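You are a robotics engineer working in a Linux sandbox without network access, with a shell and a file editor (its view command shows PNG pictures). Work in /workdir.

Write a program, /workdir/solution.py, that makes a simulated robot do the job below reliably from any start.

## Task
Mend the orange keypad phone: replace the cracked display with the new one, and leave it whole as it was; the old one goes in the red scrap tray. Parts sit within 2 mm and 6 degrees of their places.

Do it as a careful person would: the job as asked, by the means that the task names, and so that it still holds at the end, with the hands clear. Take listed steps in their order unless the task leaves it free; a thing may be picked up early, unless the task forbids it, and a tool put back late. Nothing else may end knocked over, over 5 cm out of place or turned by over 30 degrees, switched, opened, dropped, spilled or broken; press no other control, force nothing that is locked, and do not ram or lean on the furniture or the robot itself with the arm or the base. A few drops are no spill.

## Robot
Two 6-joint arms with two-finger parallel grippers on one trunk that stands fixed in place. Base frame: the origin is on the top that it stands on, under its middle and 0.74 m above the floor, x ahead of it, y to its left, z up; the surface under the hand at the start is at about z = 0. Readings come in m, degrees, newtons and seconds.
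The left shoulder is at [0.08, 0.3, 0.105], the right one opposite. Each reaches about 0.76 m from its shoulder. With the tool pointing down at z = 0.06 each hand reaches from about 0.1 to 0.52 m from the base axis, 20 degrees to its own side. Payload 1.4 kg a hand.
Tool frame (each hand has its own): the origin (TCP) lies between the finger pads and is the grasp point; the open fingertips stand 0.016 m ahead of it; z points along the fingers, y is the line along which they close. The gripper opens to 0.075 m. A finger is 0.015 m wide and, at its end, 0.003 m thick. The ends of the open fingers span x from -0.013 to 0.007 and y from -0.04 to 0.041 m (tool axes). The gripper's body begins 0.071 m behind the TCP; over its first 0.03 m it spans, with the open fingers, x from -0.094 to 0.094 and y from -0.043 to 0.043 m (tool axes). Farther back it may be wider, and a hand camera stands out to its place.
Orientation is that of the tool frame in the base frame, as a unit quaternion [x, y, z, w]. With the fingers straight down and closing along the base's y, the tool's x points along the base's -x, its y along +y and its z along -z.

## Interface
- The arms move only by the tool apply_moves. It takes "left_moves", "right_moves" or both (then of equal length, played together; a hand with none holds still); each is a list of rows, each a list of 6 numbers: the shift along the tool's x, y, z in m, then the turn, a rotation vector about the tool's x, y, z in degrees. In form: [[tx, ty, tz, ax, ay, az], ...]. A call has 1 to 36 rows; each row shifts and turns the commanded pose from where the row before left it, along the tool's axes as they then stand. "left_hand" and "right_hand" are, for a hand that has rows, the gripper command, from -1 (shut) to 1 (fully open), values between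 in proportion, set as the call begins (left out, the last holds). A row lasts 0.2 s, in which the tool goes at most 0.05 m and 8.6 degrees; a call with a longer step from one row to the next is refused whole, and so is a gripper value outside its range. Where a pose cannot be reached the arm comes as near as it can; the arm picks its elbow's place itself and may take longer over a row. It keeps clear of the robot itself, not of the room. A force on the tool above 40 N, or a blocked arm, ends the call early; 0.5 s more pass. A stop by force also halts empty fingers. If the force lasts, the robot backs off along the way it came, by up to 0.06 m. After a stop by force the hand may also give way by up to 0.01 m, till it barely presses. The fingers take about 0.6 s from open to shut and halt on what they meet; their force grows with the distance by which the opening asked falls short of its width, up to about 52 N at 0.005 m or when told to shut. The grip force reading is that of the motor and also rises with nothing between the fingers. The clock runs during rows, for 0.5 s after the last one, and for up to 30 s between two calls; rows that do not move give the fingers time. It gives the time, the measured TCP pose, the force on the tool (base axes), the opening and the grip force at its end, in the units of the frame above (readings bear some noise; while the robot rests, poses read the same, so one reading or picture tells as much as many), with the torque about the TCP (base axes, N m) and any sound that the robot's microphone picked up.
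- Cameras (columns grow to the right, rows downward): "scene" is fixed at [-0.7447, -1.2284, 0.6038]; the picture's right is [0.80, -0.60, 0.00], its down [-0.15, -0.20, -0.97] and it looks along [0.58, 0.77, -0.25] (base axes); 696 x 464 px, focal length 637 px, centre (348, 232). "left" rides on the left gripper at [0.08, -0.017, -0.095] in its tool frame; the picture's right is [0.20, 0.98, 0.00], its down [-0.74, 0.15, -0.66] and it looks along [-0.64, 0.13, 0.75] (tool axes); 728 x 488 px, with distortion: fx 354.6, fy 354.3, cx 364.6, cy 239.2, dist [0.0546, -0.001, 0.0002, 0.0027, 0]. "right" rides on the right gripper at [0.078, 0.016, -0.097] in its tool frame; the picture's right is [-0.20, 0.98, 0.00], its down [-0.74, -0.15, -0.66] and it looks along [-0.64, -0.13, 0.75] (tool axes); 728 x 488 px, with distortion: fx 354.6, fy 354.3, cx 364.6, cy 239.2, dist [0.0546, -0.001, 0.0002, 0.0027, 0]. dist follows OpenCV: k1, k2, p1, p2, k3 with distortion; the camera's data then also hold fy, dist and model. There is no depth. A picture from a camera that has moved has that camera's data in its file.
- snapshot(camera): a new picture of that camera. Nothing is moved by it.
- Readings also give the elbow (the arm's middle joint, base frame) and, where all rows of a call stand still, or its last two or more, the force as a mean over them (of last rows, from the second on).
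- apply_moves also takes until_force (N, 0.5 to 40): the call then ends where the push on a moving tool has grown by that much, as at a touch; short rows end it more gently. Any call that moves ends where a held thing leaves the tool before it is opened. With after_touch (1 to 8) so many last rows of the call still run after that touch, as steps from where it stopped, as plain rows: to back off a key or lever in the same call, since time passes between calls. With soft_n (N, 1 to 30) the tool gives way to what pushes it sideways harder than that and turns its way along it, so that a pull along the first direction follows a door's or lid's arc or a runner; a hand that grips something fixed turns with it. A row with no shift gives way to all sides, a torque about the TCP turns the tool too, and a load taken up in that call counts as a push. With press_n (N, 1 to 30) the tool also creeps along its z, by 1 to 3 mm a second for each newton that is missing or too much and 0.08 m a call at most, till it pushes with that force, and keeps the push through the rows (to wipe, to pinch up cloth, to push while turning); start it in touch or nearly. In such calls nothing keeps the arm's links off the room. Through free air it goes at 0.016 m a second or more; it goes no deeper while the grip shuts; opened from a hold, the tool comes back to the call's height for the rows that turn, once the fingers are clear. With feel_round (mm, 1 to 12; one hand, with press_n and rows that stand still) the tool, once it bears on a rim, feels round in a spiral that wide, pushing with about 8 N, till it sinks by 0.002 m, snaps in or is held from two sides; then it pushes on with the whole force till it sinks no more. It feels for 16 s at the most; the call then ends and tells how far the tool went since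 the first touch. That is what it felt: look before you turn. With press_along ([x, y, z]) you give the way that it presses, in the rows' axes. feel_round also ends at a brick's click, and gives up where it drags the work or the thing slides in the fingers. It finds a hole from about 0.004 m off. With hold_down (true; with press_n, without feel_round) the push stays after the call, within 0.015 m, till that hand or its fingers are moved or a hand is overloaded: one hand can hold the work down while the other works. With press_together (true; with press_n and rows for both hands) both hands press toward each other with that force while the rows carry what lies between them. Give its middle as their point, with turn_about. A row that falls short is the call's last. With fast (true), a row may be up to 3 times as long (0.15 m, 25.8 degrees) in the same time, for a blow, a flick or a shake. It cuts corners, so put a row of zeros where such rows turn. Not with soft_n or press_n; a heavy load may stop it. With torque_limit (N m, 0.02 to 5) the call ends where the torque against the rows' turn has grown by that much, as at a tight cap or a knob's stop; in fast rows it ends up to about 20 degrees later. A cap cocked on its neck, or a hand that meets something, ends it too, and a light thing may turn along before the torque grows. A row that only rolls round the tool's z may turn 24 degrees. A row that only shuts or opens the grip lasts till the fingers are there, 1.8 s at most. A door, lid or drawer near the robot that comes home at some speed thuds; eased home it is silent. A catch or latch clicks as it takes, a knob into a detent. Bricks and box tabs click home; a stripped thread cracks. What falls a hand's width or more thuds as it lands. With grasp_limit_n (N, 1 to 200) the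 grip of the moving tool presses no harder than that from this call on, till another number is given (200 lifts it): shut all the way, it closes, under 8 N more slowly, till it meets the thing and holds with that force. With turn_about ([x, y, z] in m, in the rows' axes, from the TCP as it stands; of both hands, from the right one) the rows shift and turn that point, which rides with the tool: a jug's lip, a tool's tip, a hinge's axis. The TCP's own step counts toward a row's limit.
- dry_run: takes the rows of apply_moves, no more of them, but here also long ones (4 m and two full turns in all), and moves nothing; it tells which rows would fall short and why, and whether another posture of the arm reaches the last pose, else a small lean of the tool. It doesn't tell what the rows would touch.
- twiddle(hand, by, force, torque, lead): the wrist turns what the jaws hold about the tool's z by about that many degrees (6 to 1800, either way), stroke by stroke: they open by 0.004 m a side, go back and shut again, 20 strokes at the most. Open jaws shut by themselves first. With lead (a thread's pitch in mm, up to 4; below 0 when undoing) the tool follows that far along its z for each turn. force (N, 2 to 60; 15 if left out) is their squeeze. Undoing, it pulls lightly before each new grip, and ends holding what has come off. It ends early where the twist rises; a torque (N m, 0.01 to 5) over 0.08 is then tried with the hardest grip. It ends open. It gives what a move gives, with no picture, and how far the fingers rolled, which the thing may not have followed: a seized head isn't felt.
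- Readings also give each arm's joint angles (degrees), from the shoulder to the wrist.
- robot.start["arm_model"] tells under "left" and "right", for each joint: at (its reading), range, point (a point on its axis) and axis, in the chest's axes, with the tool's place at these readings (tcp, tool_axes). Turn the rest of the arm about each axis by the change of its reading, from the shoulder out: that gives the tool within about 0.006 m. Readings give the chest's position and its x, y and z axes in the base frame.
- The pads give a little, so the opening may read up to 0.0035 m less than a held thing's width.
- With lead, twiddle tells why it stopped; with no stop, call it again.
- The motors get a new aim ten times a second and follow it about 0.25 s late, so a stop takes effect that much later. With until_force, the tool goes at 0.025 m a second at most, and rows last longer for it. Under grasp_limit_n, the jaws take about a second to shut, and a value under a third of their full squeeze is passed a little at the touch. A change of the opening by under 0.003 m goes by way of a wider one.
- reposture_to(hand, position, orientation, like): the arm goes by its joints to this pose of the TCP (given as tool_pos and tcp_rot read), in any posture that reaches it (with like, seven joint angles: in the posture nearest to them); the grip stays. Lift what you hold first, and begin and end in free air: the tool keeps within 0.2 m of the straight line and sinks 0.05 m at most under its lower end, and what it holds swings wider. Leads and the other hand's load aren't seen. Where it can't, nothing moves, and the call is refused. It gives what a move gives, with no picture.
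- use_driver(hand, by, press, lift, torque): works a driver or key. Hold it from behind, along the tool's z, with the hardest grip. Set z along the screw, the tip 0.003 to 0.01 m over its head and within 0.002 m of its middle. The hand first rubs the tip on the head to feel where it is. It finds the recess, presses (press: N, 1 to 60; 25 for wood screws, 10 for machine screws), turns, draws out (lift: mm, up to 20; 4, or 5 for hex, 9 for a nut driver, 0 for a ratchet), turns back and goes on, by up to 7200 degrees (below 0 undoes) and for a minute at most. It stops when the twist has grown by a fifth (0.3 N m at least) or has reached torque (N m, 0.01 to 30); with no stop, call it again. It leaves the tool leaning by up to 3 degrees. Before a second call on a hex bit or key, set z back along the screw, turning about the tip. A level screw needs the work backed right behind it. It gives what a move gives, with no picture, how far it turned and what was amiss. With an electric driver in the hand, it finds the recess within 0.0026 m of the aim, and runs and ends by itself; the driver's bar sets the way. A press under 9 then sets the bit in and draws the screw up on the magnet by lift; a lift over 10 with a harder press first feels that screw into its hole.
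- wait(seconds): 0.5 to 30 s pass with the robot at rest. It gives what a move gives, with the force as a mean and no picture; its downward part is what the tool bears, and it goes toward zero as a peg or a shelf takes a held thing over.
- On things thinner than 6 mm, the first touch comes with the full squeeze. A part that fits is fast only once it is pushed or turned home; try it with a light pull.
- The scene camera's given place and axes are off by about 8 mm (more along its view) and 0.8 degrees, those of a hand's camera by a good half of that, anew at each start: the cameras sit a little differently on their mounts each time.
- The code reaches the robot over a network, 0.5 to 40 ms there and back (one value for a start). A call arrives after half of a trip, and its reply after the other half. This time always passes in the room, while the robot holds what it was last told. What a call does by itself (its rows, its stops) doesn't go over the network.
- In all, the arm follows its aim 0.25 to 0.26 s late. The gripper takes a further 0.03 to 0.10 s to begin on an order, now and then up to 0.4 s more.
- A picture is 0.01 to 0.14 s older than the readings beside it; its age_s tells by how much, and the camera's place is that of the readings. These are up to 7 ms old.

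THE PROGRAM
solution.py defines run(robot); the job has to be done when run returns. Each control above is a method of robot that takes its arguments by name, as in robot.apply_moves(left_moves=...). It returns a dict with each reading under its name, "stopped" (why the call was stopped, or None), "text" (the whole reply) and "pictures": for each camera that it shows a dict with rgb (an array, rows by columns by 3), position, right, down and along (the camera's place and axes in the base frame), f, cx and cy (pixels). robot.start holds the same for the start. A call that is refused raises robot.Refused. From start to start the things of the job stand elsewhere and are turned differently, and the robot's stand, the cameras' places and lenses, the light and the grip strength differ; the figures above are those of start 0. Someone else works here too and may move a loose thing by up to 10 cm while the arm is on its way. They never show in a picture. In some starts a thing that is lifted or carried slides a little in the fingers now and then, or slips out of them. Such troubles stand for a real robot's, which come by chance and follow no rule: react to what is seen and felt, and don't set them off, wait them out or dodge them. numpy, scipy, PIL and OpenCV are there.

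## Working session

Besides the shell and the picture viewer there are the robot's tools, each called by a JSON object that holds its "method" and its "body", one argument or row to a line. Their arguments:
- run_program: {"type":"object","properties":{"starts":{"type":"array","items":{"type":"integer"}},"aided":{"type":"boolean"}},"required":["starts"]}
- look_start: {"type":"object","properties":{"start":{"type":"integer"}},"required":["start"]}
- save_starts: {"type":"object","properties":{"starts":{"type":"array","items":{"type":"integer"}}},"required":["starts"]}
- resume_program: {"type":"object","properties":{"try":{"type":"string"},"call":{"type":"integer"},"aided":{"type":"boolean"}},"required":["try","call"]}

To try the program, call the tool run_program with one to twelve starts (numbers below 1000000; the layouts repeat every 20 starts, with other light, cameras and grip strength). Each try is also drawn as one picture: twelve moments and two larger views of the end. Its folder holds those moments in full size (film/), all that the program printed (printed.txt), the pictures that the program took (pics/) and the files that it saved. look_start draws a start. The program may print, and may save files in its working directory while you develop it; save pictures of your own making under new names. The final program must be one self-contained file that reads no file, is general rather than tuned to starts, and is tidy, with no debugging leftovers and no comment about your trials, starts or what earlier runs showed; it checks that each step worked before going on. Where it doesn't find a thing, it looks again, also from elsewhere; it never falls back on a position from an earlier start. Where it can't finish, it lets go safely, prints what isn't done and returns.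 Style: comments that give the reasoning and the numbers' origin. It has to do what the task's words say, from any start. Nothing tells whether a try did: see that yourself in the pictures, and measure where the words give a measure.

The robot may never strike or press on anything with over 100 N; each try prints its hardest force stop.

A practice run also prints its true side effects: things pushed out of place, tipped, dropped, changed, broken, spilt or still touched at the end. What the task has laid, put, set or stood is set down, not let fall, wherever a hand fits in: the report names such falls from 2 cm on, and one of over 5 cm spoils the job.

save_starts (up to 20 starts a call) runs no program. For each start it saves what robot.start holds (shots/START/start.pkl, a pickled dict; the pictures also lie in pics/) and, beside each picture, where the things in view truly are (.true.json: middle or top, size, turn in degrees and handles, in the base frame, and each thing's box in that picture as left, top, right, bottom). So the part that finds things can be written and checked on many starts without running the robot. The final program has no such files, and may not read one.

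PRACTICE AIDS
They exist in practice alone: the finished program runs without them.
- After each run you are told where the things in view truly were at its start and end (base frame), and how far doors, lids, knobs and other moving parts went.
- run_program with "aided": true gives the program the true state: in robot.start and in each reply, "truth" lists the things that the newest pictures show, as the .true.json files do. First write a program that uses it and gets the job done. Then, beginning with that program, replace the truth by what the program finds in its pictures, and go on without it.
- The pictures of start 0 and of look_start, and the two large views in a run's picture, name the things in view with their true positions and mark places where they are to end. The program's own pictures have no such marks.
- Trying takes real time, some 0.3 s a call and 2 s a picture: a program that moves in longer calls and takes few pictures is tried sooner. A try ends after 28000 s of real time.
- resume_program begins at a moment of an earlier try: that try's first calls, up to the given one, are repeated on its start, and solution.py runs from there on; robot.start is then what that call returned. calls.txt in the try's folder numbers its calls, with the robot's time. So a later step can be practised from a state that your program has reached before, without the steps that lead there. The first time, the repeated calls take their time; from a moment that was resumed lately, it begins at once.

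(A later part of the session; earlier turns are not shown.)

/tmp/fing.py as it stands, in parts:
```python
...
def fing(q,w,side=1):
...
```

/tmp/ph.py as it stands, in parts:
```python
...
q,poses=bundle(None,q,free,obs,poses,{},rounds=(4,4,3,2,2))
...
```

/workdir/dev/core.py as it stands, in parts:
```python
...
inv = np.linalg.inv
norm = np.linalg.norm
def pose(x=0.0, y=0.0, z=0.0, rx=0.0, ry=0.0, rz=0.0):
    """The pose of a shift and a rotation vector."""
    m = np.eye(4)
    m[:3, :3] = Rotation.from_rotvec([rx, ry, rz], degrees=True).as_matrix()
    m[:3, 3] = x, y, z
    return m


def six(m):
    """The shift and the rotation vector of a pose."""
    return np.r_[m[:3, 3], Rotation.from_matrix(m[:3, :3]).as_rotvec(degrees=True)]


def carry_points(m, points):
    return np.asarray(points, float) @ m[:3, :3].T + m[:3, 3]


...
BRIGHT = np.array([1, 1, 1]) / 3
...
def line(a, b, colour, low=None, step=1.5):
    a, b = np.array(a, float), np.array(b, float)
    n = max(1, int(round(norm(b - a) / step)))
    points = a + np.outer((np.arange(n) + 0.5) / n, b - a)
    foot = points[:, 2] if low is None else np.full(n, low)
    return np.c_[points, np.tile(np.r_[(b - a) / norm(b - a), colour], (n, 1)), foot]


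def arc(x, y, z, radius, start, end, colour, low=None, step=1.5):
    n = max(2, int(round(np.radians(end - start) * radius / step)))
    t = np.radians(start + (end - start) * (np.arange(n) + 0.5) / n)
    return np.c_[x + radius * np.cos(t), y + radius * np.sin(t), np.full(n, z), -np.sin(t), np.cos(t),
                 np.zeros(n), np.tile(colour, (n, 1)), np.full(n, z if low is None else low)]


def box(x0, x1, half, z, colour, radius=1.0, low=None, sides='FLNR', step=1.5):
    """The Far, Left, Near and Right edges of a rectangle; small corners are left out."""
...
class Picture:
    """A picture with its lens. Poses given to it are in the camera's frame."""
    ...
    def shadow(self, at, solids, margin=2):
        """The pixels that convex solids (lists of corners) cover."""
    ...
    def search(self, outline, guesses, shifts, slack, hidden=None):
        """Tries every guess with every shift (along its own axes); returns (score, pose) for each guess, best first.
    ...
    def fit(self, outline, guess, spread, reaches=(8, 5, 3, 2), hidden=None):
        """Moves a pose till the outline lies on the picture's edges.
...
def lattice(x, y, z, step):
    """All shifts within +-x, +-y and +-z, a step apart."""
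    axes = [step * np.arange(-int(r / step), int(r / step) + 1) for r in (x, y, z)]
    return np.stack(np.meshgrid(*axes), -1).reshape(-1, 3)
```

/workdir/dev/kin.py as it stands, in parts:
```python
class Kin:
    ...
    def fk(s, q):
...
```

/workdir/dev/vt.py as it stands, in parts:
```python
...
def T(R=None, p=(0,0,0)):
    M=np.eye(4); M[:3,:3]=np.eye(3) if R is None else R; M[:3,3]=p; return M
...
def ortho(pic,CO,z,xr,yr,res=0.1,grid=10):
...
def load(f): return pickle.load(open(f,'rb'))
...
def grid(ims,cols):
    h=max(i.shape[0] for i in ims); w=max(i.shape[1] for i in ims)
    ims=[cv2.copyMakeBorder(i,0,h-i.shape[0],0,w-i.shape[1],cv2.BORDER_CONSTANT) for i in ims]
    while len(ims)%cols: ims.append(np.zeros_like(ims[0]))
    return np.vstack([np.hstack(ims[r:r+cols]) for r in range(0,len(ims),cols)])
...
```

View /workdir/v/m.jpg

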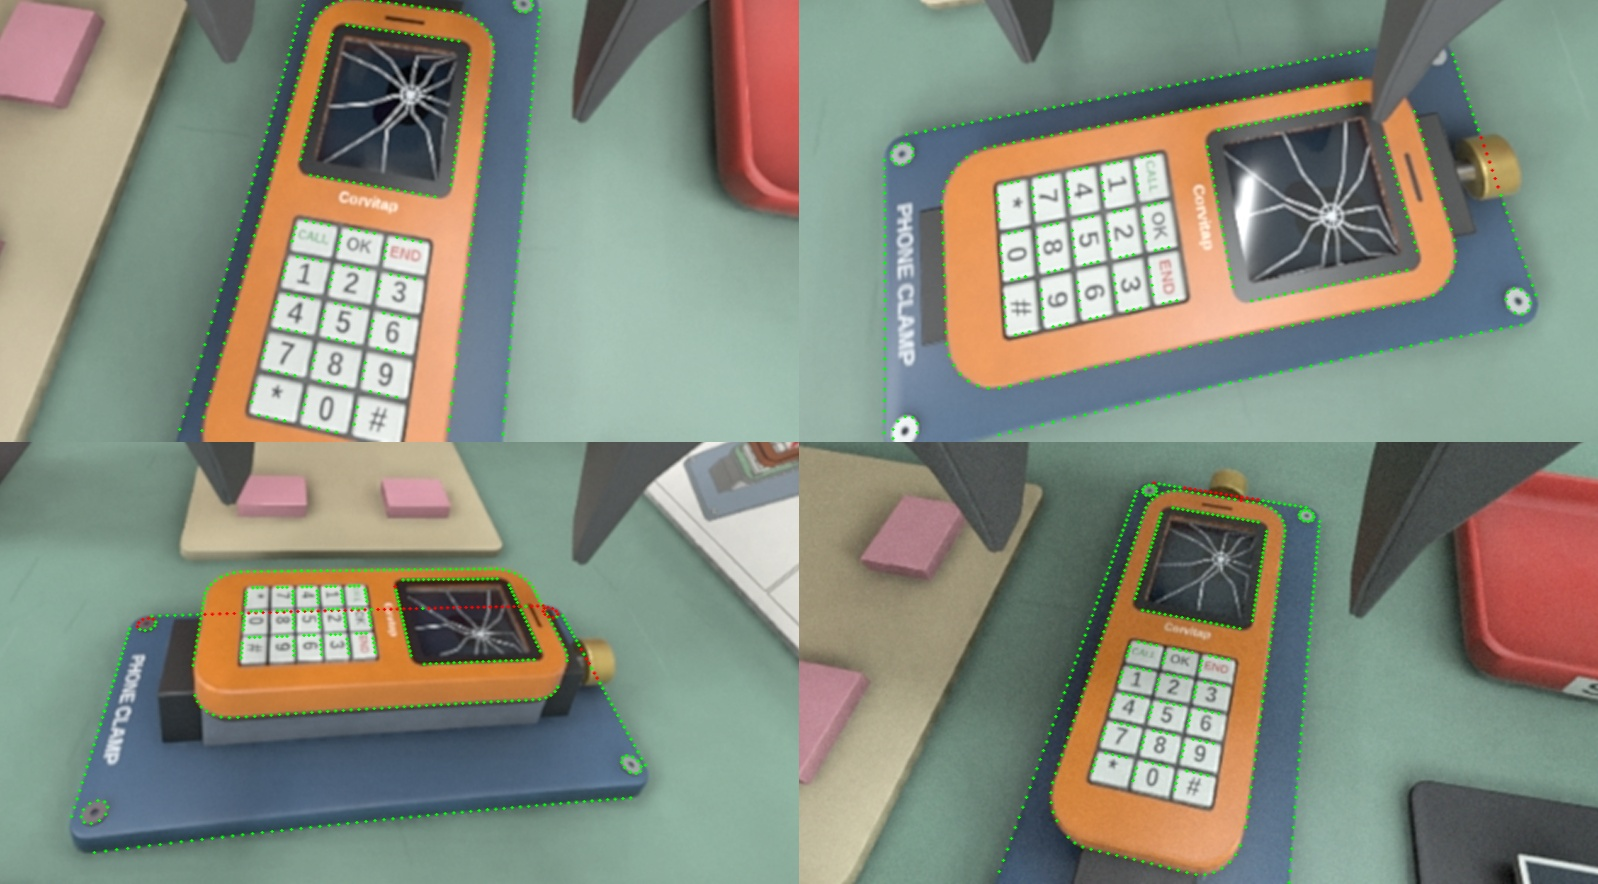

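```bash
cd /workdir; cp /tmp/ph.py dev/ba_phone.py; cp /tmp/fing.pkl /tmp/ph.pkl dev/
cat > /tmp/t.py <<'EOF'
exec(open('dev/vt.py').read()); exec(open('dev/core.py').read()); exec(open('dev/kin.py').read())
fq,fposes=load('dev/fing.pkl'); q,poses=load('dev/ph.pkl')
K=Kin(load('shots/2/start.pkl'))
fs=sorted(glob.glob('runs/004_start2/p?.pkl'))
D=[]
for f in fs:
    l=load(f)['last']; D.append((np.array(l['left_joint angles'])[K.use],inv(poses[f])@fposes[2,1],T(Rot.from_quat(l['left_tcp_rot']).as_matrix(),np.array(l['left_tool_pos'])*1000)@pose(0,0,16,0,180,0)))
def FK(j):
    p,R,_=K.fk(j); return T(R,p*1000)@pose(0,0,16,0,180,0)
print(np.array([six(inv(FK(j))@R) for j,_,R in D]))
def res(v,fix):
    WP=pose(258+v[6],188+v[7],0,0,0,v[8])
    return np.r_[np.concatenate([six(inv(FK(j+v[:6])@pose(*v[9:15]))@WP@PG)/[.5,.5,.5,.3,.3,.3] for j,PG,_ in D]),v[:6]/3,v[6:9]/fix,v[9:15]/[1,1,1,.3,.3,.3]]
for fix in (0.3,30):
    r=least_squares(res,np.zeros(15),args=(fix,)); print(r.x); print(r.fun[:48].reshape(-1,6)*[.5,.5,.5,.3,.3,.3])
EOF
python3 /tmp/t.py
```

```text
[[-0.28   0.294 -0.378  0.005  0.13  -0.031]
 [-0.215  0.291 -0.131  0.112  0.024  0.007]
 [-0.054  0.386 -0.085  0.075  0.057 -0.026]
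 [ 0.118  0.173  0.327  0.052 -0.092 -0.042]
 [ 0.589  0.316 -0.072  0.    -0.08  -0.025]
 [ 0.144 -0.07  -0.111  0.033 -0.029 -0.128]
 [-0.564 -0.26  -0.072  0.044 -0.02  -0.087]
 [-0.271 -0.323  0.097 -0.055  0.087  0.094]]
[ 2.017 -2.251  3.597 -5.197  0.265  0.457  2.077 -0.945 -0.766  3.119  1.2    6.331  0.055 -0.325  0.087]
[[-2.023  0.839  0.788  0.347 -0.053  0.131]
 [-0.973  1.242 -3.899 -0.103 -0.318 -0.036]
 [ 0.755  1.112 -0.611 -0.286 -0.369 -0.17 ]
 [ 2.162 -1.204  2.247 -0.84  -0.008 -0.369]
 [-1.246 -0.065  2.251  0.5   -0.248  0.123]
 [-1.02  -0.714 -1.657  0.03  -0.273  0.146]
 [ 2.582  0.411 -0.36  -0.17   0.42   0.301]
 [ 0.553 -1.321  2.819  0.578  0.523 -0.039]]
[ 0.301 -0.08  -0.303 -3.703  0.322 -0.753 15.746 -0.084 -0.423  1.215 -0.03  -0.617  0.18  -0.188 -0.01 ]
[[-0.886  0.703  0.08   0.183  0.086  0.067]
 [ 0.872 -0.55  -0.302  0.172 -0.195 -0.027]
 [ 0.226 -0.379 -0.01  -0.011 -0.24  -0.168]
 [-0.191 -0.444  0.27  -0.268  0.093 -0.24 ]
 [-0.255  0.772  0.207  0.158 -0.312  0.059]
 [ 0.413  0.329 -0.024 -0.061 -0.225  0.077]
 [-0.016  0.583 -0.764  0.032  0.319  0.265]
 [ 0.14  -1.022  0.388 -0.024  0.286 -0.044]]
```

```bash
cd /workdir; cat > dev/hand.py <<'EOF'


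# ------------------------------------------------------------------ the arm
# The grip frame has its origin between the fingers' ends, y along their closing and z up
# along them, so it lies like the base frame when the hand points down.

TOOL_TO_GRIP = pose(1.2, 0, 13.6, 0, 180, 0)
WIDEST = 75.0
STILL = [0.0] * 6


class Arm:
    """The left arm's kinematics, from the model that the robot gives."""
    JOINTS = [0, 1, 3, 4, 5, 6]     # the third of the seven readings is a dummy

    def __init__(self, start):
        model = start['arm_model']['left']
        chest = np.array(start['chest position'])
        self.home = np.array(model['at'])[self.JOINTS]
        self.limits = np.array(model['range'])[self.JOINTS]
        self.points = 1000 * (np.array(model['point'])[self.JOINTS] + chest)
        self.axes = np.array(model['axis'])[self.JOINTS]
        self.axes /= norm(self.axes, axis=1, keepdims=True)
        tool = pose(*1000 * (model['tcp'] + chest))
        tool[:3, :3] = Rotation.from_matrix(np.transpose(model['tool_axes'])).as_matrix()
        self.grip = tool @ TOOL_TO_GRIP

    def chain(self, angles):
        """The grip's pose, and its slopes (mm and degrees for each degree of a joint)."""
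        turns = Rotation.from_rotvec(self.axes * (angles - self.home)[:, None], degrees=True).as_matrix()
        at, axes, points = np.eye(4), [], []
        for axis, point, turn in zip(self.axes, self.points, turns):
            axes.append(at[:3, :3] @ axis)
            points.append(carry_points(at, point))
            at = at @ np.vstack([np.c_[turn, point - turn @ point], [0, 0, 0, 1]])
        at = at @ self.grip
        return at, np.c_[np.radians(np.cross(axes, at[:3, 3] - points)), axes].T

    def solve(self, goal):
        """The joint angles for a pose of the grip, or None."""
        angles = self.home.copy()
        for _ in range(60):
            at, slopes = self.chain(angles)
            miss = offset(at, goal)
            if np.abs(miss).max() < 1e-3:
                return angles
            step = np.linalg.solve(slopes.T @ slopes + 1e-4 * np.eye(6), slopes.T @ miss)
            angles = angles + step * min(1, 20 / np.abs(step).max())
        return None


def offset(a, b):
    """The shift and turn, in base axes, that take pose a to pose b."""
    return np.r_[b[:3, 3] - a[:3, 3], six(b @ inv(a))[3:]]


def moved(at, change):
    """A pose shifted and turned on the spot, in base axes."""
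    out = pose(0, 0, 0, *change[3:]) @ at
    out[:3, 3] = at[:3, 3] + change[:3]
    return out
EOF
cat > dev/x.py <<'EOF'
import pickle
np.set_printoptions(precision=2, suppress=True, linewidth=170)
from scipy.optimize import least_squares
FV = dict(E=(-6.26,13.99,42.6), D=(-6.11,7.54,26.86), A=(-6.13,2.6,-0.76), B=(-5.52,-0.07,0), C=(5.51,-0.12,0), F=(29.63,0.67,26.6))
def finger_outline(w):
    rows = []
    for sg in (-1, 1):
        v = {k: np.array([p[0], sg*(w/2+p[1]), p[2]]) for k, p in FV.items()}
        for a, b in ('ED', 'DA', 'AB', 'BC', 'CF'):
            t = 0.25 if a == 'A' else 0.1
            o = line(v[a]+t*(v[b]-v[a]), v[b]-t*(v[b]-v[a]), [0.3, -1.3, 0], step=0.7 if a == 'A' else 1.5)
            o[:, 3:6] *= sg
            rows.append(o)
    return np.vstack(rows)
def finger_solids(w):
    return [[(x, s*(w/2+y), z) for x, y, z in part] for s in (-1, 1) for part in (
        [(-6,0,0),(6,0,0),(-6,2.6,-1),(6,2.6,0),(-6,7.5,27),(30,0,27),(-6,0,27)],
        [(-6,7.5,27),(30,0,27),(-6,0,27),(-7,32,80),(60,0,70),(-7,0,80)])]
OR = np.array([1,0,-1.]); BL = np.array([0,-1.,1])
PLATE = np.vstack([box(-84.6,84.6,39.67,7.6,BL,5,0.85,step=2.5)]+[arc(a*78.86,b*33.97,9.14,3.0,0,360,BRIGHT,step=1.8) for a in (-1,1) for b in (-1,1)])
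COVER = np.vstack([box(-56,56,24.97,40.35,OR,11.46,30.7,step=2), box(5.69,47.06,18.7,41,-OR,2.5)])
KEYS = np.vstack([box(-43.33+i*7.914,-43.33+i*7.914+6.774,4.86,41.25,BRIGHT,1.2,np.nan)+np.r_[0,j*10.867,np.zeros(8)] for i in range(5) for j in (-1,0,1)])
class H:
    def __init__(s, robot):
        s.r = robot; s.rep = robot.start; s.arm = Arm(robot.start) if 'arm_model' in robot.start else None
        s.cmd = s.reading(); s.delta = np.zeros(6); s.obs = []; s.local = np.zeros(6); s.n = 0
        GC = pose(-78.8,-17,108.6); GC[:3,:3] = Rotation.from_matrix(np.array([[-0.20,0.98,0],[0.74,0.15,0.66],[0.64,0.13,-0.75]]).T).as_matrix()
        s.CG = inv(GC); s.T = {}
    def reading(s):
        m = pose(*1000*np.array(s.rep['left_tool_pos'])); m[:3,:3] = Rotation.from_quat(s.rep['left_tcp_rot']).as_matrix()
        return m@TOOL_TO_GRIP
    def at(s): return moved(s.arm.chain(s.arm.solve(s.reading())+s.delta)[0], s.local)
    def to_read(s, goal): return s.arm.chain(s.arm.solve(moved(goal, -s.local))-s.delta)[0]
    def w(s): return 1000*s.rep['left_opening']
    def drive(s, cmd, step=25, pad=0, width=None, **kw):
        ch = offset(s.cmd, cmd); n = int(max(1, np.ceil(norm(ch[:3])/step), np.ceil(norm(ch[3:])/7)))
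        way = [moved(s.cmd, ch*i/n)@inv(TOOL_TO_GRIP) for i in range(n+1)]
        rows = [[float(v) for v in six(inv(a)@b)*[.001,.001,.001,1,1,1]] for a, b in zip(way, way[1:])]+[STILL]*pad
        if width is not None: kw['left_hand'] = float(np.clip(width/37.5-1, -1, 1))
        s.rep = s.r.apply_moves(left_moves=rows, **kw); s.cmd = cmd
        odd = [(k, v) for k, v in s.rep.items() if 'reach' in k or 'sound' in k or 'heard' in k]
        if s.rep['stopped'] or odd: print('   !', s.rep['stopped'], odd)
        if s.rep['stopped'] or any('reach' in k for k in s.rep): s.cmd = s.reading()
    def go(s, goal, tol=None, **kw):
        g = s.to_read(goal); s.drive(g, **kw); log = []
        for i in range(6 if tol else 0):
            e = offset(s.reading(), g); log.append(round(float(norm(e[:3])), 1))
            if norm(e[:3]) < tol: break
            s.drive(moved(s.cmd, np.r_[0.8*e[:3], 0, 0, 0]))
        if log: print('   settle', log)
    def snap(s, name):
        rep = s.r.snapshot(camera='left'); d = rep['pictures']['left']; s.n += 1
        if 'truth' in rep: s.T.update({t['name']: t for t in rep['truth']})
        cv2.imwrite(name+'.png', d['rgb'][..., ::-1])
        pickle.dump(dict(pic=d, last={k: v for k, v in s.rep.items() if k != 'pictures'}, truth=rep.get('truth'), CG=s.CG, at=s.at(), WP=getattr(s, 'WP', None)), open(name+'.pkl', 'wb'))
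        P = Picture(d); P.hidden = P.shadow(s.CG, finger_solids(s.w()), 3); return P
    def calibrate(s, P):
        o = finger_outline(s.w()); P.hidden[:] = 0
        at = P.search(o, [s.CG], lattice(13,13,13,1.5), 3)[0][1]
        s.CG, sh, n = P.fit(o, at, (3,3,3,.3,.3,.3), (5,3,2)); print('calib', sh)
        P.hidden = P.shadow(s.CG, finger_solids(s.w()), 3)
    def see(s, P, o, first=False, hidden=None):
        g = s.CG@inv(s.at())@s.WP
        if first:
            oc = np.vstack([COVER]); g = P.search(oc, [g@pose(rz=a) for a in (-4,-2,0,2,4)], lattice(20,20,12,2), 4)[0][1]
            g = P.fit(oc, g, (5,5,5,4,4,4), (8,6,4,3))[0]
        at, sh, n = P.fit(o, g, (3,3,3,2,2,2), (4,3,2), hidden)
        PG = inv(at)@s.CG; print('   see', round(sh, 2), n, 'PG', six(PG), 'miss', offset(s.at(), s.WP@PG))
        s.obs.append((s.arm.solve(s.reading()), PG))
        def res(v): return np.r_[np.concatenate([offset(s.arm.chain(q+v[:6])[0], pose(v[6],v[7],v[9],0,0,v[8])@pg)/[.7,.7,.7,.3,.3,.3] for q, pg in s.obs]), v[:6]/2, v[8]/2, v[9]/4]
        v = least_squares(res, np.r_[s.delta, s.WP[:2,3], 0, 0]).x
        s.delta = v[:6]; s.WP = pose(v[6],v[7],v[9],0,0,v[8]); s.local = np.zeros(6); s.local = offset(s.at(), s.WP@PG)
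        return at
    def st(s, tag):
        print(tag, 'PG', six(inv(s.WP)@s.at()), 'lag', offset(s.reading(), s.cmd)[:3], 'F', s.rep['left_wrist_force'], 'w', round(s.w(), 1), s.rep['left_grip_force'])
    def truth(s, *names):
        for t in s.rep.get('truth', []):
            if any(n in t['name'] for n in names): print('     T', t['name'], t.get('centre'), t['yaw'], t.get('tilt'), t.get('foot_top_z'))
def begin(robot):
    h = H(robot); T = {t['name']: t for t in robot.start['truth']}; h.T = T
    c = T['orange front cover']['centre']; h.WP = pose(1000*c[0], 1000*c[1], 0)
    h.go(h.WP@pose(-10,0,100)); P = h.snap('s1'); h.calibrate(P)
    ALL = np.vstack([PLATE, COVER, KEYS]); h.see(P, ALL, True)
    h.go(h.WP@pose(0,0,55)); h.see(h.snap('s2'), ALL)
    print('delta', h.delta)
    return h
EOF
cat > dev/e1.py <<'EOF'
def run(robot):
    h = begin(robot); ALL = np.vstack([PLATE, COVER, KEYS])
    # touch test on the cover's bridge
    h.go(h.WP@pose(0,0,46), tol=0.3, width=10, pad=2); h.st('above')
    for i in range(8):
        h.drive(moved(h.cmd, np.r_[0,0,-1.0,0,0,0]), pad=2); h.st('down')
    h.see(h.snap('touch'), ALL)
    h.go(h.WP@pose(0,0,48), width=None); h.go(h.WP@pose(0,0,48), width=62, pad=2)
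    h.go(h.WP@pose(0,0,32.5), tol=0.3); h.see(h.snap('g0'), ALL)
    h.drive(h.cmd, width=0, pad=5); h.st('shut'); h.see(h.snap('g1'), ALL)
    for i in range(10):
        h.drive(moved(h.cmd, np.r_[0,0,2.0,0,0,0]), pad=2); h.st('up')
        if i in (0, 9): print([k for k in h.rep if not k.startswith(('left_', 'right_'))])
    h.snap('g2'); h.truth('cover', 'body', 'mat')
    h.go(h.WP@pose(0,0,70)); h.snap('g3')
EOF
cat dev/core.py dev/hand.py dev/x.py dev/e1.py > solution.py
```

```text
(no output)
```

{"method": "run_program", "body": {
  "starts": [2],
  "aided": true
}}

```text
start 2: the program ran to its end; ended at 39 s after 40 calls; force stops 0; side effects: kp front is still touched; picture: runs/006_start2/film.png
truly, at the start (base frame, m): new display middle [0.165, 0.096, 0.016], turned -107.0 degrees; white key mat middle [0.234, 0.188, 0.038], turned -90.0 degrees; green keypad phone body middle [0.258, 0.188, 0.031], turned -90.0 degrees; orange front cover middle [0.258, 0.188, 0.036], turned -90.0 degrees; cracked display middle [0.282, 0.188, 0.036], turned -90.0 degrees; scrap tray top [0.328, 0.038, 0.004], turned -90.0 degrees; phone rebuild leaflet middle [0.527, -0.352, 0.133], turned -90.0 degrees; keypad phone leaflet middle [0.538, 0.23, 0.133], turned -90.0 degrees; stripped grey chassis middle [0.273, -0.352, 0.027], turned -90.0 degrees; beige parts board middle [0.258, 0.348, 0.007], turned -90.0 degrees; teal logic board middle [0.313, -0.141, 0.016], turned -90.0 degrees; white parts board middle [0.273, -0.187, 0.007], turned -90.0 degrees; square camera module middle [0.259, -0.179, 0.018], turned -90.0 degrees; blue earphone socket middle [0.259, -0.131, 0.017], turned -90.0 degrees; green port board middle [0.213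, -0.145, 0.016], turned -90.0 degrees; grey parts board middle [0.273, -0.517, 0.009], turned -90.0 degrees
truly, at the end (base frame, m): new display middle [0.165, 0.096, 0.016], turned -107.0 degrees; white key mat middle [0.234, 0.188, 0.038], turned -90.0 degrees; green keypad phone body middle [0.258, 0.188, 0.031], turned -90.0 degrees; steel display retainer middle [0.279, 0.188, 0.037], turned -90.0 degrees; orange front cover middle [0.258, 0.188, 0.072], turned -90.0 degrees; cracked display middle [0.282, 0.188, 0.036], turned -90.0 degrees; scrap tray top [0.328, 0.038, 0.004], turned -90.0 degrees; phone rebuild leaflet middle [0.527, -0.352, 0.133], turned -90.0 degrees; black spares board middle [0.165, 0.096, 0.007], turned -107.0 degrees; stripped grey chassis middle [0.273, -0.352, 0.027], turned -90.0 degrees; beige parts board middle [0.258, 0.348, 0.007], turned -90.0 degrees; red scrap tray middle [0.328, 0.038, 0.01], turned -90.0 degrees; teal logic board middle [0.313, -0.141, 0.016], turned -90.0 degrees; white parts board middle [0.273, -0.187, 0.007], turned -90.0 degrees; square camera module middle [0.259, -0.179, 0.018], turned -90.0 degrees; blue earphone socket middle [0.259, -0.131, 0.017], turned -90.0 degrees
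7  0.07  0.09 -0.02] lag [ 0.31 -0.27 -0.9 ] F [0.4, -0.1, -0.9] w 9.6 0.1
down PG [ 0.65 -0.33 43.6   0.07 -0.02 -0.02] lag [ 0.08 -0.07 -1.5 ] F [0.7, -0.1, 0.0] w 9.6 0.1
down PG [ 1.25 -0.75 42.7   0.06 -0.02 -0.02] lag [-0.52  0.33 -1.6 ] F [-0.3, -0.5, 1.5] w 9.6 0.2
down PG [ 1.49 -0.44 42.63  0.07 -0.14 -0.02] lag [-0.74  0.02 -2.49] F [0.6, -0.9, 1.8] w 9.6 0.4
down PG [ 1.49 -0.66 42.63  0.06 -0.14 -0.02] lag [-0.74  0.22 -3.49] F [0.7, -1.1, 2.3] w 9.6 0.5
down PG [ 1.42 -0.77 42.56  0.06 -0.25 -0.02] lag [-0.67  0.32 -4.39] F [1.7, -0.5, 2.8] w 9.6 0.1
   see 1.0 374 PG [ 1.4  -0.32 43.01  0.02 -0.21  0.06] miss [-0.02  0.46  0.45 -0.04  0.04  0.08]
   settle [1.5, 0.1]
   see 0.93 449 PG [ 0.44  0.11 32.    0.08 -0.02  0.12] miss [ 0.46  0.07 -0.63  0.06 -0.03  0.07]
shut PG [ 0.24 -0.12 31.7  -0.03 -0.02  0.  ] lag [-0.41  0.55 -0.82] F [1.5, -0.5, 0.9] w 48.5 56.0
   see 0.95 394 PG [ 0.33 -0.1  31.69  0.01 -0.04  0.16] miss [ 0.09  0.02 -0.01  0.04 -0.02  0.16]
up PG [ 0.34  0.32 31.79  0.01 -0.04  0.28] lag [-0.41  0.16  1.08] F [1.7, -1.2, -0.4] w 48.5 55.6
['stopped', 'text', 'time_s', "left joints allow a turn about the tool's z of", 'chest position', 'chest axes', 'truth', 'pictures']
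up PG [ 0.11  0.22 31.36  0.01  0.07  0.27] lag [-0.18  0.26  3.47] F [0.4, -1.2, -3.1] w 48.5 55.2
   ! None [('heard', 'pop')]
up PG [-0.55  0.56 32.82  0.12  0.19  0.28] lag [ 0.44 -0.07  3.97] F [0.2, -0.1, -1.5] w 48.5 55.9
up PG [ 0.2   0.49 36.24  0.13  0.18  0.28] lag [-0.36  0.03  2.57] F [0.0, 0.7, -0.6] w 48.5 55.5
up PG [-0.94  0.91 39.04  0.13  0.19  0.28] lag [ 0.74 -0.37  1.77] F [-1.8, -0.2, -1.6] w 48.5 55.6
up PG [-0.47  0.93 41.14  0.13  0.18  0.16] lag [ 0.24 -0.37  1.67] F [0.3, -0.6, -0.9] w 48.5 55.8
up PG [-0.28  0.73 43.58  0.13  0.07  0.16] lag [ 0.02 -0.17  1.27] F [-0.4, 0.3, -0.2] w 48.5 55.8
up PG [ 0.12  0.32 45.42  0.12 -0.04  0.17] lag [-0.41  0.23  1.48] F [0.5, 0.1, -0.9] w 48.5 55.7
up PG [-0.99  0.65 46.23  0.13  0.3   0.16] lag [ 0.67 -0.07  2.56] F [0.0, -0.4, -0.3] w 48.5 55.2
up PG [-1.17  0.86 49.49  0.13  0.07  0.16] lag [ 0.82 -0.27  1.37] F [-0.7, -0.1, -0.7] w 48.5 55.7
['stopped', 'text', 'time_s', "left joints allow a turn about the tool's z of", 'chest position', 'chest axes', 'truth', 'pictures']
     T white key mat [0.234, 0.188, 0.038] -90.0 0 [0.035, 0.042]
     T green keypad phone body [0.258, 0.188, 0.031] -90.0 0 [0.026, 0.037]
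     T orange front cover [0.257, 0.189, 0.054] -90.0 0 [0.049, 0.059]
```

```bash
cd /workdir; R=$(ls -d runs/* | tail -1); cat $R/printed.txt | head -c 2500
```

```text
calib 0.9117647058823529
   see 0.95 505 PG [-7.64 -7.09 99.14 -1.46 -3.81 -0.75] miss [ 0.64 -6.81 -1.37 -1.12 -4.15 -0.5 ]
   see 0.93 498 PG [ 0.13  0.13 56.87 -0.04 -0.26 -0.14] miss [-0.17 -0.27  0.02  0.01  0.03 -0.27]
delta [ 0.23 -0.57 -0.33 -3.28  0.76 -0.2 ]
   settle [1.4, 0.6, 0.6, 0.6, 1.1, 1.0]
above PG [ 1.22  0.01 45.8   0.18 -0.03 -0.02] lag [-0.52 -0.4   0.3 ] F [0.0, -0.5, -0.2] w 9.6 0.1
down PG [ 1.32 -0.3  45.5   0.18 -0.03 -0.02] lag [-0.62 -0.1  -0.4 ] F [0.6, 0.8, 0.3] w 9.6 0.0
down PG [ 0.41 -0.11 43.97  0.07  0.09 -0.02] lag [ 0.31 -0.27  0.1 ] F [0.8, -0.6, 1.4] w 9.6 0.1
down PG [ 0.41 -0.11 43.97  0.07  0.09 -0.02] lag [ 0.31 -0.27 -0.9 ] F [0.4, -0.1, -0.9] w 9.6 0.1
down PG [ 0.65 -0.33 43.6   0.07 -0.02 -0.02] lag [ 0.08 -0.07 -1.5 ] F [0.7, -0.1, 0.0] w 9.6 0.1
down PG [ 1.25 -0.75 42.7   0.06 -0.02 -0.02] lag [-0.52  0.33 -1.6 ] F [-0.3, -0.5, 1.5] w 9.6 0.2
down PG [ 1.49 -0.44 42.63  0.07 -0.14 -0.02] lag [-0.74  0.02 -2.49] F [0.6, -0.9, 1.8] w 9.6 0.4
down PG [ 1.49 -0.66 42.63  0.06 -0.14 -0.02] lag [-0.74  0.22 -3.49] F [0.7, -1.1, 2.3] w 9.6 0.5
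down PG [ 1.42 -0.77 42.56  0.06 -0.25 -0.02] lag [-0.67  0.32 -4.39] F [1.7, -0.5, 2.8] w 9.6 0.1
   see 1.0 374 PG [ 1.4  -0.32 43.01  0.02 -0.21  0.06] miss [-0.02  0.46  0.45 -0.04  0.04  0.08]
   settle [1.5, 0.1]
   see 0.93 449 PG [ 0.44  0.11 32.    0.08 -0.02  0.12] miss [ 0.46  0.07 -0.63  0.06 -0.03  0.07]
shut PG [ 0.24 -0.12 31.7  -0.03 -0.02  0.  ] lag [-0.41  0.55 -0.82] F [1.5, -0.5, 0.9] w 48.5 56.0
   see 0.95 394 PG [ 0.33 -0.1  31.69  0.01 -0.04  0.16] miss [ 0.09  0.02 -0.01  0.04 -0.02  0.16]
up PG [ 0.34  0.32 31.79  0.01 -0.04  0.28] lag [-0.41  0.16  1.08] F [1.7, -1.2, -0.4] w 48.5 55.6
['stopped', 'text', 'time_s', "left joints allow a turn about the tool's z of", 'chest position', 'chest axes', 'truth', 'pictures']
up PG [ 0.11  0.22 31.36  0.01  0.07  0.27] lag [-0.18  0.26  3.47] F [0.4, -1.2, -3.1] w 48.5 55.2
   ! None [('heard', 'pop')]
up PG [-0.55  0.56 32.82  0.12  0.19  0.28] lag [ 0.44 -0.07  3.97] F [0.2, -0.1, -1.5] w 48.5 55.9
up PG [ 0.2   0.49 36.24  0.13  0.18  0.28] lag [-0.36  0.03  2.57] F [0.0, 0.7, -0.6] w 48.5 55.5
up PG [-0.94  0.91 39.04  0.13  0.19  0.28] lag [ 0.74 -0.37  1.77] F [-1.8, -0.2, -1.6] w 48.5 55.6
up PG [-0.47  0.93 41.14  0.13  0.18  0.16] lag [ 0.24 -0.37  1.67] F [0.3, -0.6, -0.9] w 48.5 55.8
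up PG [-0.28  0.73 43.58  0.13  0.07  0.16] lag [ 0.02 -0.17  1.27] F [-0.4, 0.3, -0.2] w 48.5 55.8
up PG [ 0.12 
```

```bash
cd /workdir
sed -i 's/TOOL_TO_GRIP = pose(1.2, 0, 13.6/TOOL_TO_GRIP = pose(1.2, 0, 15.6/' dev/hand.py
python3 - <<'EOF'
s=open('/workdir/dev/x.py').read()
s=s.replace("sg*(w/2+p[1]), p[2]])","sg*(w/2+p[1]), p[2]+2])").replace("(x, s*(w/2+y), z) for","(x, s*(w/2+y), z+2) for").replace("pose(-78.8,-17,108.6)","pose(-78.8,-17,110.6)")
s+='''
def views(h, tag, target, specs):
    for i, (yaw, tilt, dist) in enumerate(specs):
        R = pose(rz=yaw)@pose(ry=tilt); c = inv(h.CG)[:3,3]
        d = np.array([0.40, 0.10, -0.91]); g = R.copy(); g[:3,3] = np.array(target)-R[:3,:3]@(d*dist+c)
        g = h.WP@g; q = h.arm.solve(g)
        if q is None or (q < h.arm.limits[:,0]+3).any() or (q > h.arm.limits[:,1]-4).any() or g[2,3] < 46: print('skip', tag, i, g[:3,3], q); continue
        h.go(g, pad=1); h.snap('%s%d' % (tag, i))
def lower(h, depth=6):
    h.drive(moved(h.cmd, np.r_[0,0,-depth,0,0,0]), step=2, pad=2)
'''
open('/workdir/dev/x.py','w').write(s)
EOF
cat > dev/e1.py <<'EOF'
SP = [(0,0,160),(0,15,150),(70,25,150),(70,-10,170),(-60,10,160)]
def run(robot):
    h = begin(robot); ALL = np.vstack([PLATE, COVER, KEYS]); W = lambda *a, **k: h.WP@pose(*a, **k)
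    h.go(W(0,0,46), width=62, pad=2)
    h.go(W(0,0,31.5), tol=0.5)
    h.drive(h.cmd, width=0, pad=5); h.snap('cg')
    h.go(W(0,0,60), step=5); h.snap('c_up')
    h.go(W(0,195,60)); h.go(W(0,195,9), step=10); h.snap('c_pre'); lower(h); h.st('cover down')
    h.drive(h.cmd, width=62, pad=3); h.go(W(0,195,45), width=62); h.snap('c_laid'); h.truth('cover')
    h.go(W(0,100,70), width=75)
    views(h, 'm', (0,0,38), SP)
    h.go(W(-10,0,60)); h.see(h.snap('m_a'), np.vstack([PLATE, KEYS]))
    print(h.delta, six(h.WP))
EOF
cat dev/core.py dev/hand.py dev/x.py dev/e1.py > solution.py
```

```text
(no output)
```

{"method": "run_program", "body": {
  "starts": [2],
  "aided": true
}}

```text
start 2: the program ran to its end; ended at 36 s after 31 calls; force stops 0; side effects: none; picture: runs/007_start2/film.png
truly, at the start (base frame, m): new display middle [0.165, 0.096, 0.016], turned -107.0 degrees; white key mat middle [0.234, 0.188, 0.038], turned -90.0 degrees; green keypad phone body middle [0.258, 0.188, 0.031], turned -90.0 degrees; orange front cover middle [0.258, 0.188, 0.036], turned -90.0 degrees; cracked display middle [0.282, 0.188, 0.036], turned -90.0 degrees; scrap tray top [0.328, 0.038, 0.004], turned -90.0 degrees; phone rebuild leaflet middle [0.527, -0.352, 0.133], turned -90.0 degrees; keypad phone leaflet middle [0.538, 0.23, 0.133], turned -90.0 degrees; stripped grey chassis middle [0.273, -0.352, 0.027], turned -90.0 degrees; beige parts board middle [0.258, 0.348, 0.007], turned -90.0 degrees; teal logic board middle [0.313, -0.141, 0.016], turned -90.0 degrees; white parts board middle [0.273, -0.187, 0.007], turned -90.0 degrees; square camera module middle [0.259, -0.179, 0.018], turned -90.0 degrees; blue earphone socket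 middle [0.259, -0.131, 0.017], turned -90.0 degrees; green port board middle [0.213, -0.145, 0.016], turned -90.0 degrees; grey parts board middle [0.273, -0.517, 0.009], turned -90.0 degrees
truly, at the end (base frame, m): new display middle [0.165, 0.096, 0.016], turned -107.0 degrees; white key mat middle [0.234, 0.188, 0.038], turned -90.0 degrees; green keypad phone body middle [0.258, 0.188, 0.031], turned -90.0 degrees; steel display retainer middle [0.279, 0.188, 0.037], turned -90.0 degrees; orange front cover middle [0.258, 0.382, 0.011], turned -90.0 degrees; cracked display middle [0.282, 0.188, 0.036], turned -90.0 degrees; scrap tray top [0.328, 0.038, 0.004], turned -90.0 degrees; phone rebuild leaflet middle [0.527, -0.352, 0.133], turned -90.0 degrees; black spares board middle [0.165, 0.096, 0.007], turned -107.0 degrees; stripped grey chassis middle [0.273, -0.352, 0.027], turned -90.0 degrees; beige parts board middle [0.258, 0.348, 0.007], turned -90.0 degrees; red scrap tray middle [0.328, 0.038, 0.01], turned -90.0 degrees; teal logic board middle [0.313, -0.141, 0.016], turned -90.0 degrees; white parts board middle [0.273, -0.187, 0.007], turned -90.0 degrees; square camera module middle [0.259, -0.179, 0.018], turned -90.0 degrees; blue earphone socket middle [0.259, -0.131, 0.017], turned -90.0 degrees
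calib 0.9215686274509803
   see 0.95 503 PG [-6.96 -7.34 99.29 -1.53 -3.93 -0.75] miss [ 0.77 -6.82 -1.31 -1.08 -4.05 -0.5 ]
   see 0.93 499 PG [ 0.19  0.75 56.55  0.22 -0.22  0.03] miss [ 0.18  0.29  0.03  0.01 -0.15 -0.11]
delta [ 0.21 -0.44 -0.47 -3.24  0.78 -0.17]
   settle [1.7, 0.5]
   ! None [('heard', 'pop')]
cover down PG [  0.63 195.12   7.09   0.18  -0.26   0.03] lag [-0.58 -0.13 -4.  ] F [0.4, -0.1, 3.8] w 48.5 56.0
     T orange front cover [0.258, 0.382, 0.011] -90.0 0 [0.006, 0.016]
   see 0.94 285 PG [-10.7    0.36  60.11   0.11   0.29  -0.09] miss [ 0.04 -0.06  0.01 -0.16  0.15  0.  ]
[ 0.17 -0.45 -0.47 -3.24  0.73 -0.25] [272.92 189.17   2.66   0.     0.     0.17]
```

```bash
cd /workdir; R=$(ls -d runs/* | tail -1); cat > dev/mc.py <<'EOF'
import sys, cv2, numpy as np
exec(open('/workdir/dev/vt.py').read())
# mc.py cols scale x0 x1 y0 y1 files
cols=int(sys.argv[1]); s=float(sys.argv[2]); x0,x1,y0,y1=map(int,sys.argv[3:7]); ims=[]
for f in sys.argv[7:]:
    i=cv2.rotate(cv2.imread(f)[y0:y1,x0:x1],cv2.ROTATE_180)
    i=cv2.resize(i,None,fx=s,fy=s,interpolation=cv2.INTER_CUBIC if s>1 else cv2.INTER_AREA)
    cv2.putText(i,f.split('/')[-1][:-4],(4,14),0,0.5,(0,255,255),1); ims.append(i)
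cv2.imwrite('/workdir/v/m.jpg',grid(ims,cols),[1,92])
EOF
python3 dev/mc.py 2 2 170 570 0 270 $R/m1.png $R/m2.png $R/m3.png $R/c_pre.png
```

```text
(no output)
```

View /workdir/v/m.jpg

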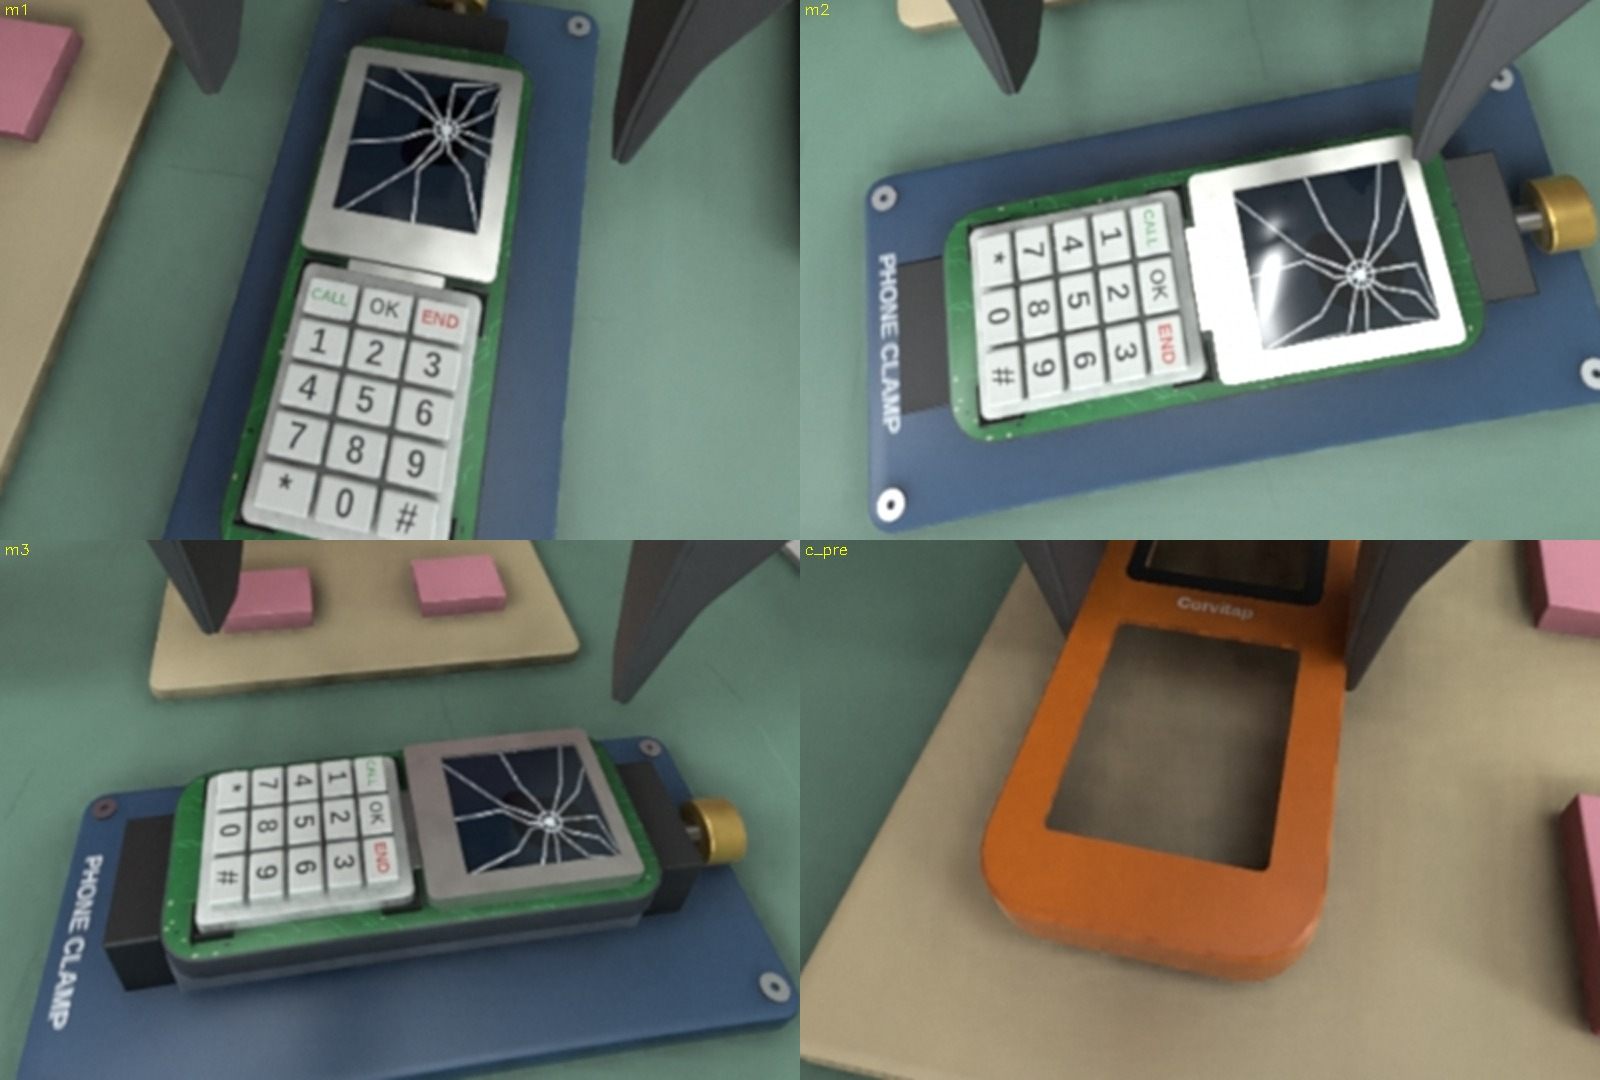

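```bash
cd /workdir; cat > /tmp/t.py <<'EOF'
exec(open('dev/vt.py').read()); exec(open('dev/core.py').read())
R='runs/007_start2/'
d=load(R+'m2.pkl'); CP=d['CG']@inv(d['at'])@d['WP']
a=ortho(d['pic'],CP,14,(-90,90),(70,160),0.25)
d=load(R+'c_laid.pkl'); CP=d['CG']@inv(d['at'])@d['WP']
b=ortho(d['pic'],CP,16,(-60,120),(100,230),0.25)
cv2.imwrite('v/m.jpg',grid([a,b],2))
EOF
python3 /tmp/t.py
```

```text
(no output)
```

View /workdir/v/m.jpg

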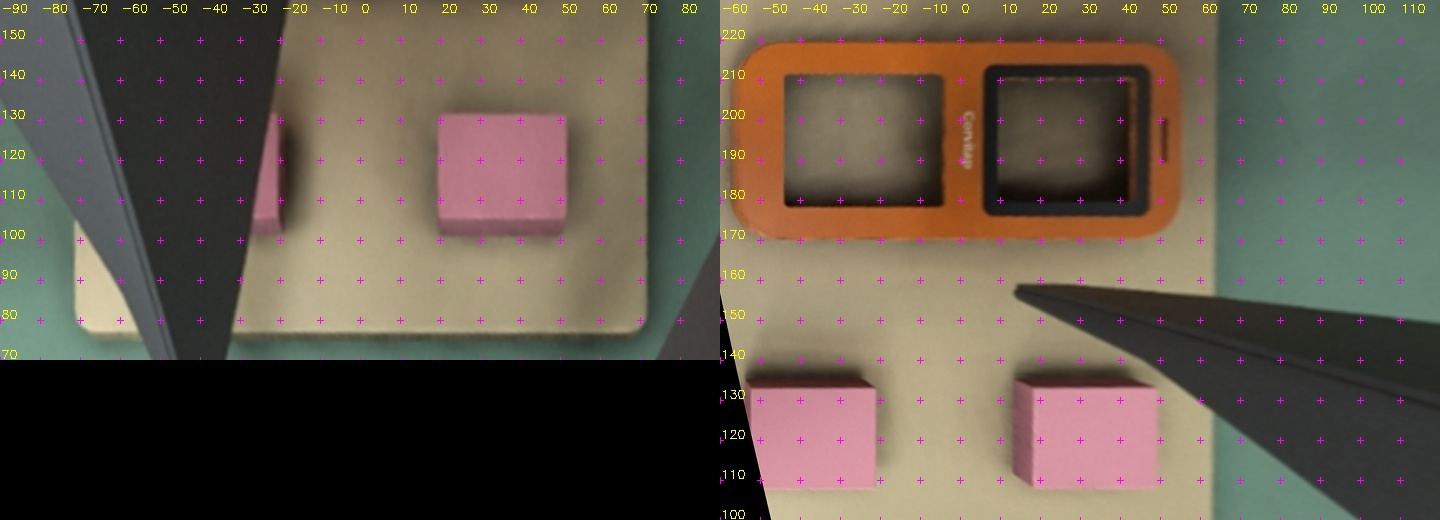

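```bash
cd /workdir; cat > dev/e1.py <<'EOF'
SP = [(0,0,160),(0,15,150),(70,25,150),(70,-10,170),(-60,10,160)]
def run(robot):
    h = begin(robot); ALL = np.vstack([PLATE, COVER, KEYS]); W = lambda *a, **k: h.WP@pose(*a, **k)
    def take(tag, x, z, w, o):
        h.go(W(x,0,48), width=w+12, pad=2); h.see(h.snap(tag+'_a'), o)
        h.go(W(x,0,z), tol=0.6); h.st(tag+' at')
        h.drive(h.cmd, width=0, pad=5); h.st(tag+' shut'); h.snap(tag+'_g')
        for i in range(4): h.drive(moved(h.cmd, np.r_[0,0,2.5,0,0,0]), pad=1); h.st('  up')
        h.go(W(x,0,55), step=5); h.snap(tag+'_up')
    def lay(tag, x, y, z, w, name, yaw=0):
        h.go(W(x,y,55,rz=yaw)); h.go(W(x,y,z+3,rz=yaw), step=10); h.snap(tag+'_pre'); lower(h); h.st(tag+' down')
        h.drive(h.cmd, width=w+12, pad=3); h.go(W(x,y,45,rz=yaw)); h.snap(tag+'_laid'); h.truth(name); h.go(W(x,y,60), width=75)
    take('c', 0, 31.5, 50, ALL); lay('c', 0, 195, 6, 50, 'cover')
    take('m', -24, 35.3, 36, np.vstack([PLATE, KEYS])); lay('m', -35, 119, 14, 36, 'mat')
    views(h, 'r', (10,0,38), SP)
    take('r', 24, 35, 40, PLATE); lay('r', 35, 119, 11, 40, 'retainer')
    views(h, 'q', (0,125,16), [(0,0,175),(0,15,170),(70,25,170),(70,-10,190)])
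    h.go(W(0,0,70))
    views(h, 'd', (10,0,38), SP)
    take('d', 24, 35, 34, PLATE); lay('d', 70, -150, 5, 34, 'cracked')
    views(h, 'e', (10,0,38), SP)
EOF
cat dev/core.py dev/hand.py dev/x.py dev/e1.py > solution.py
```

```text
(no output)
```

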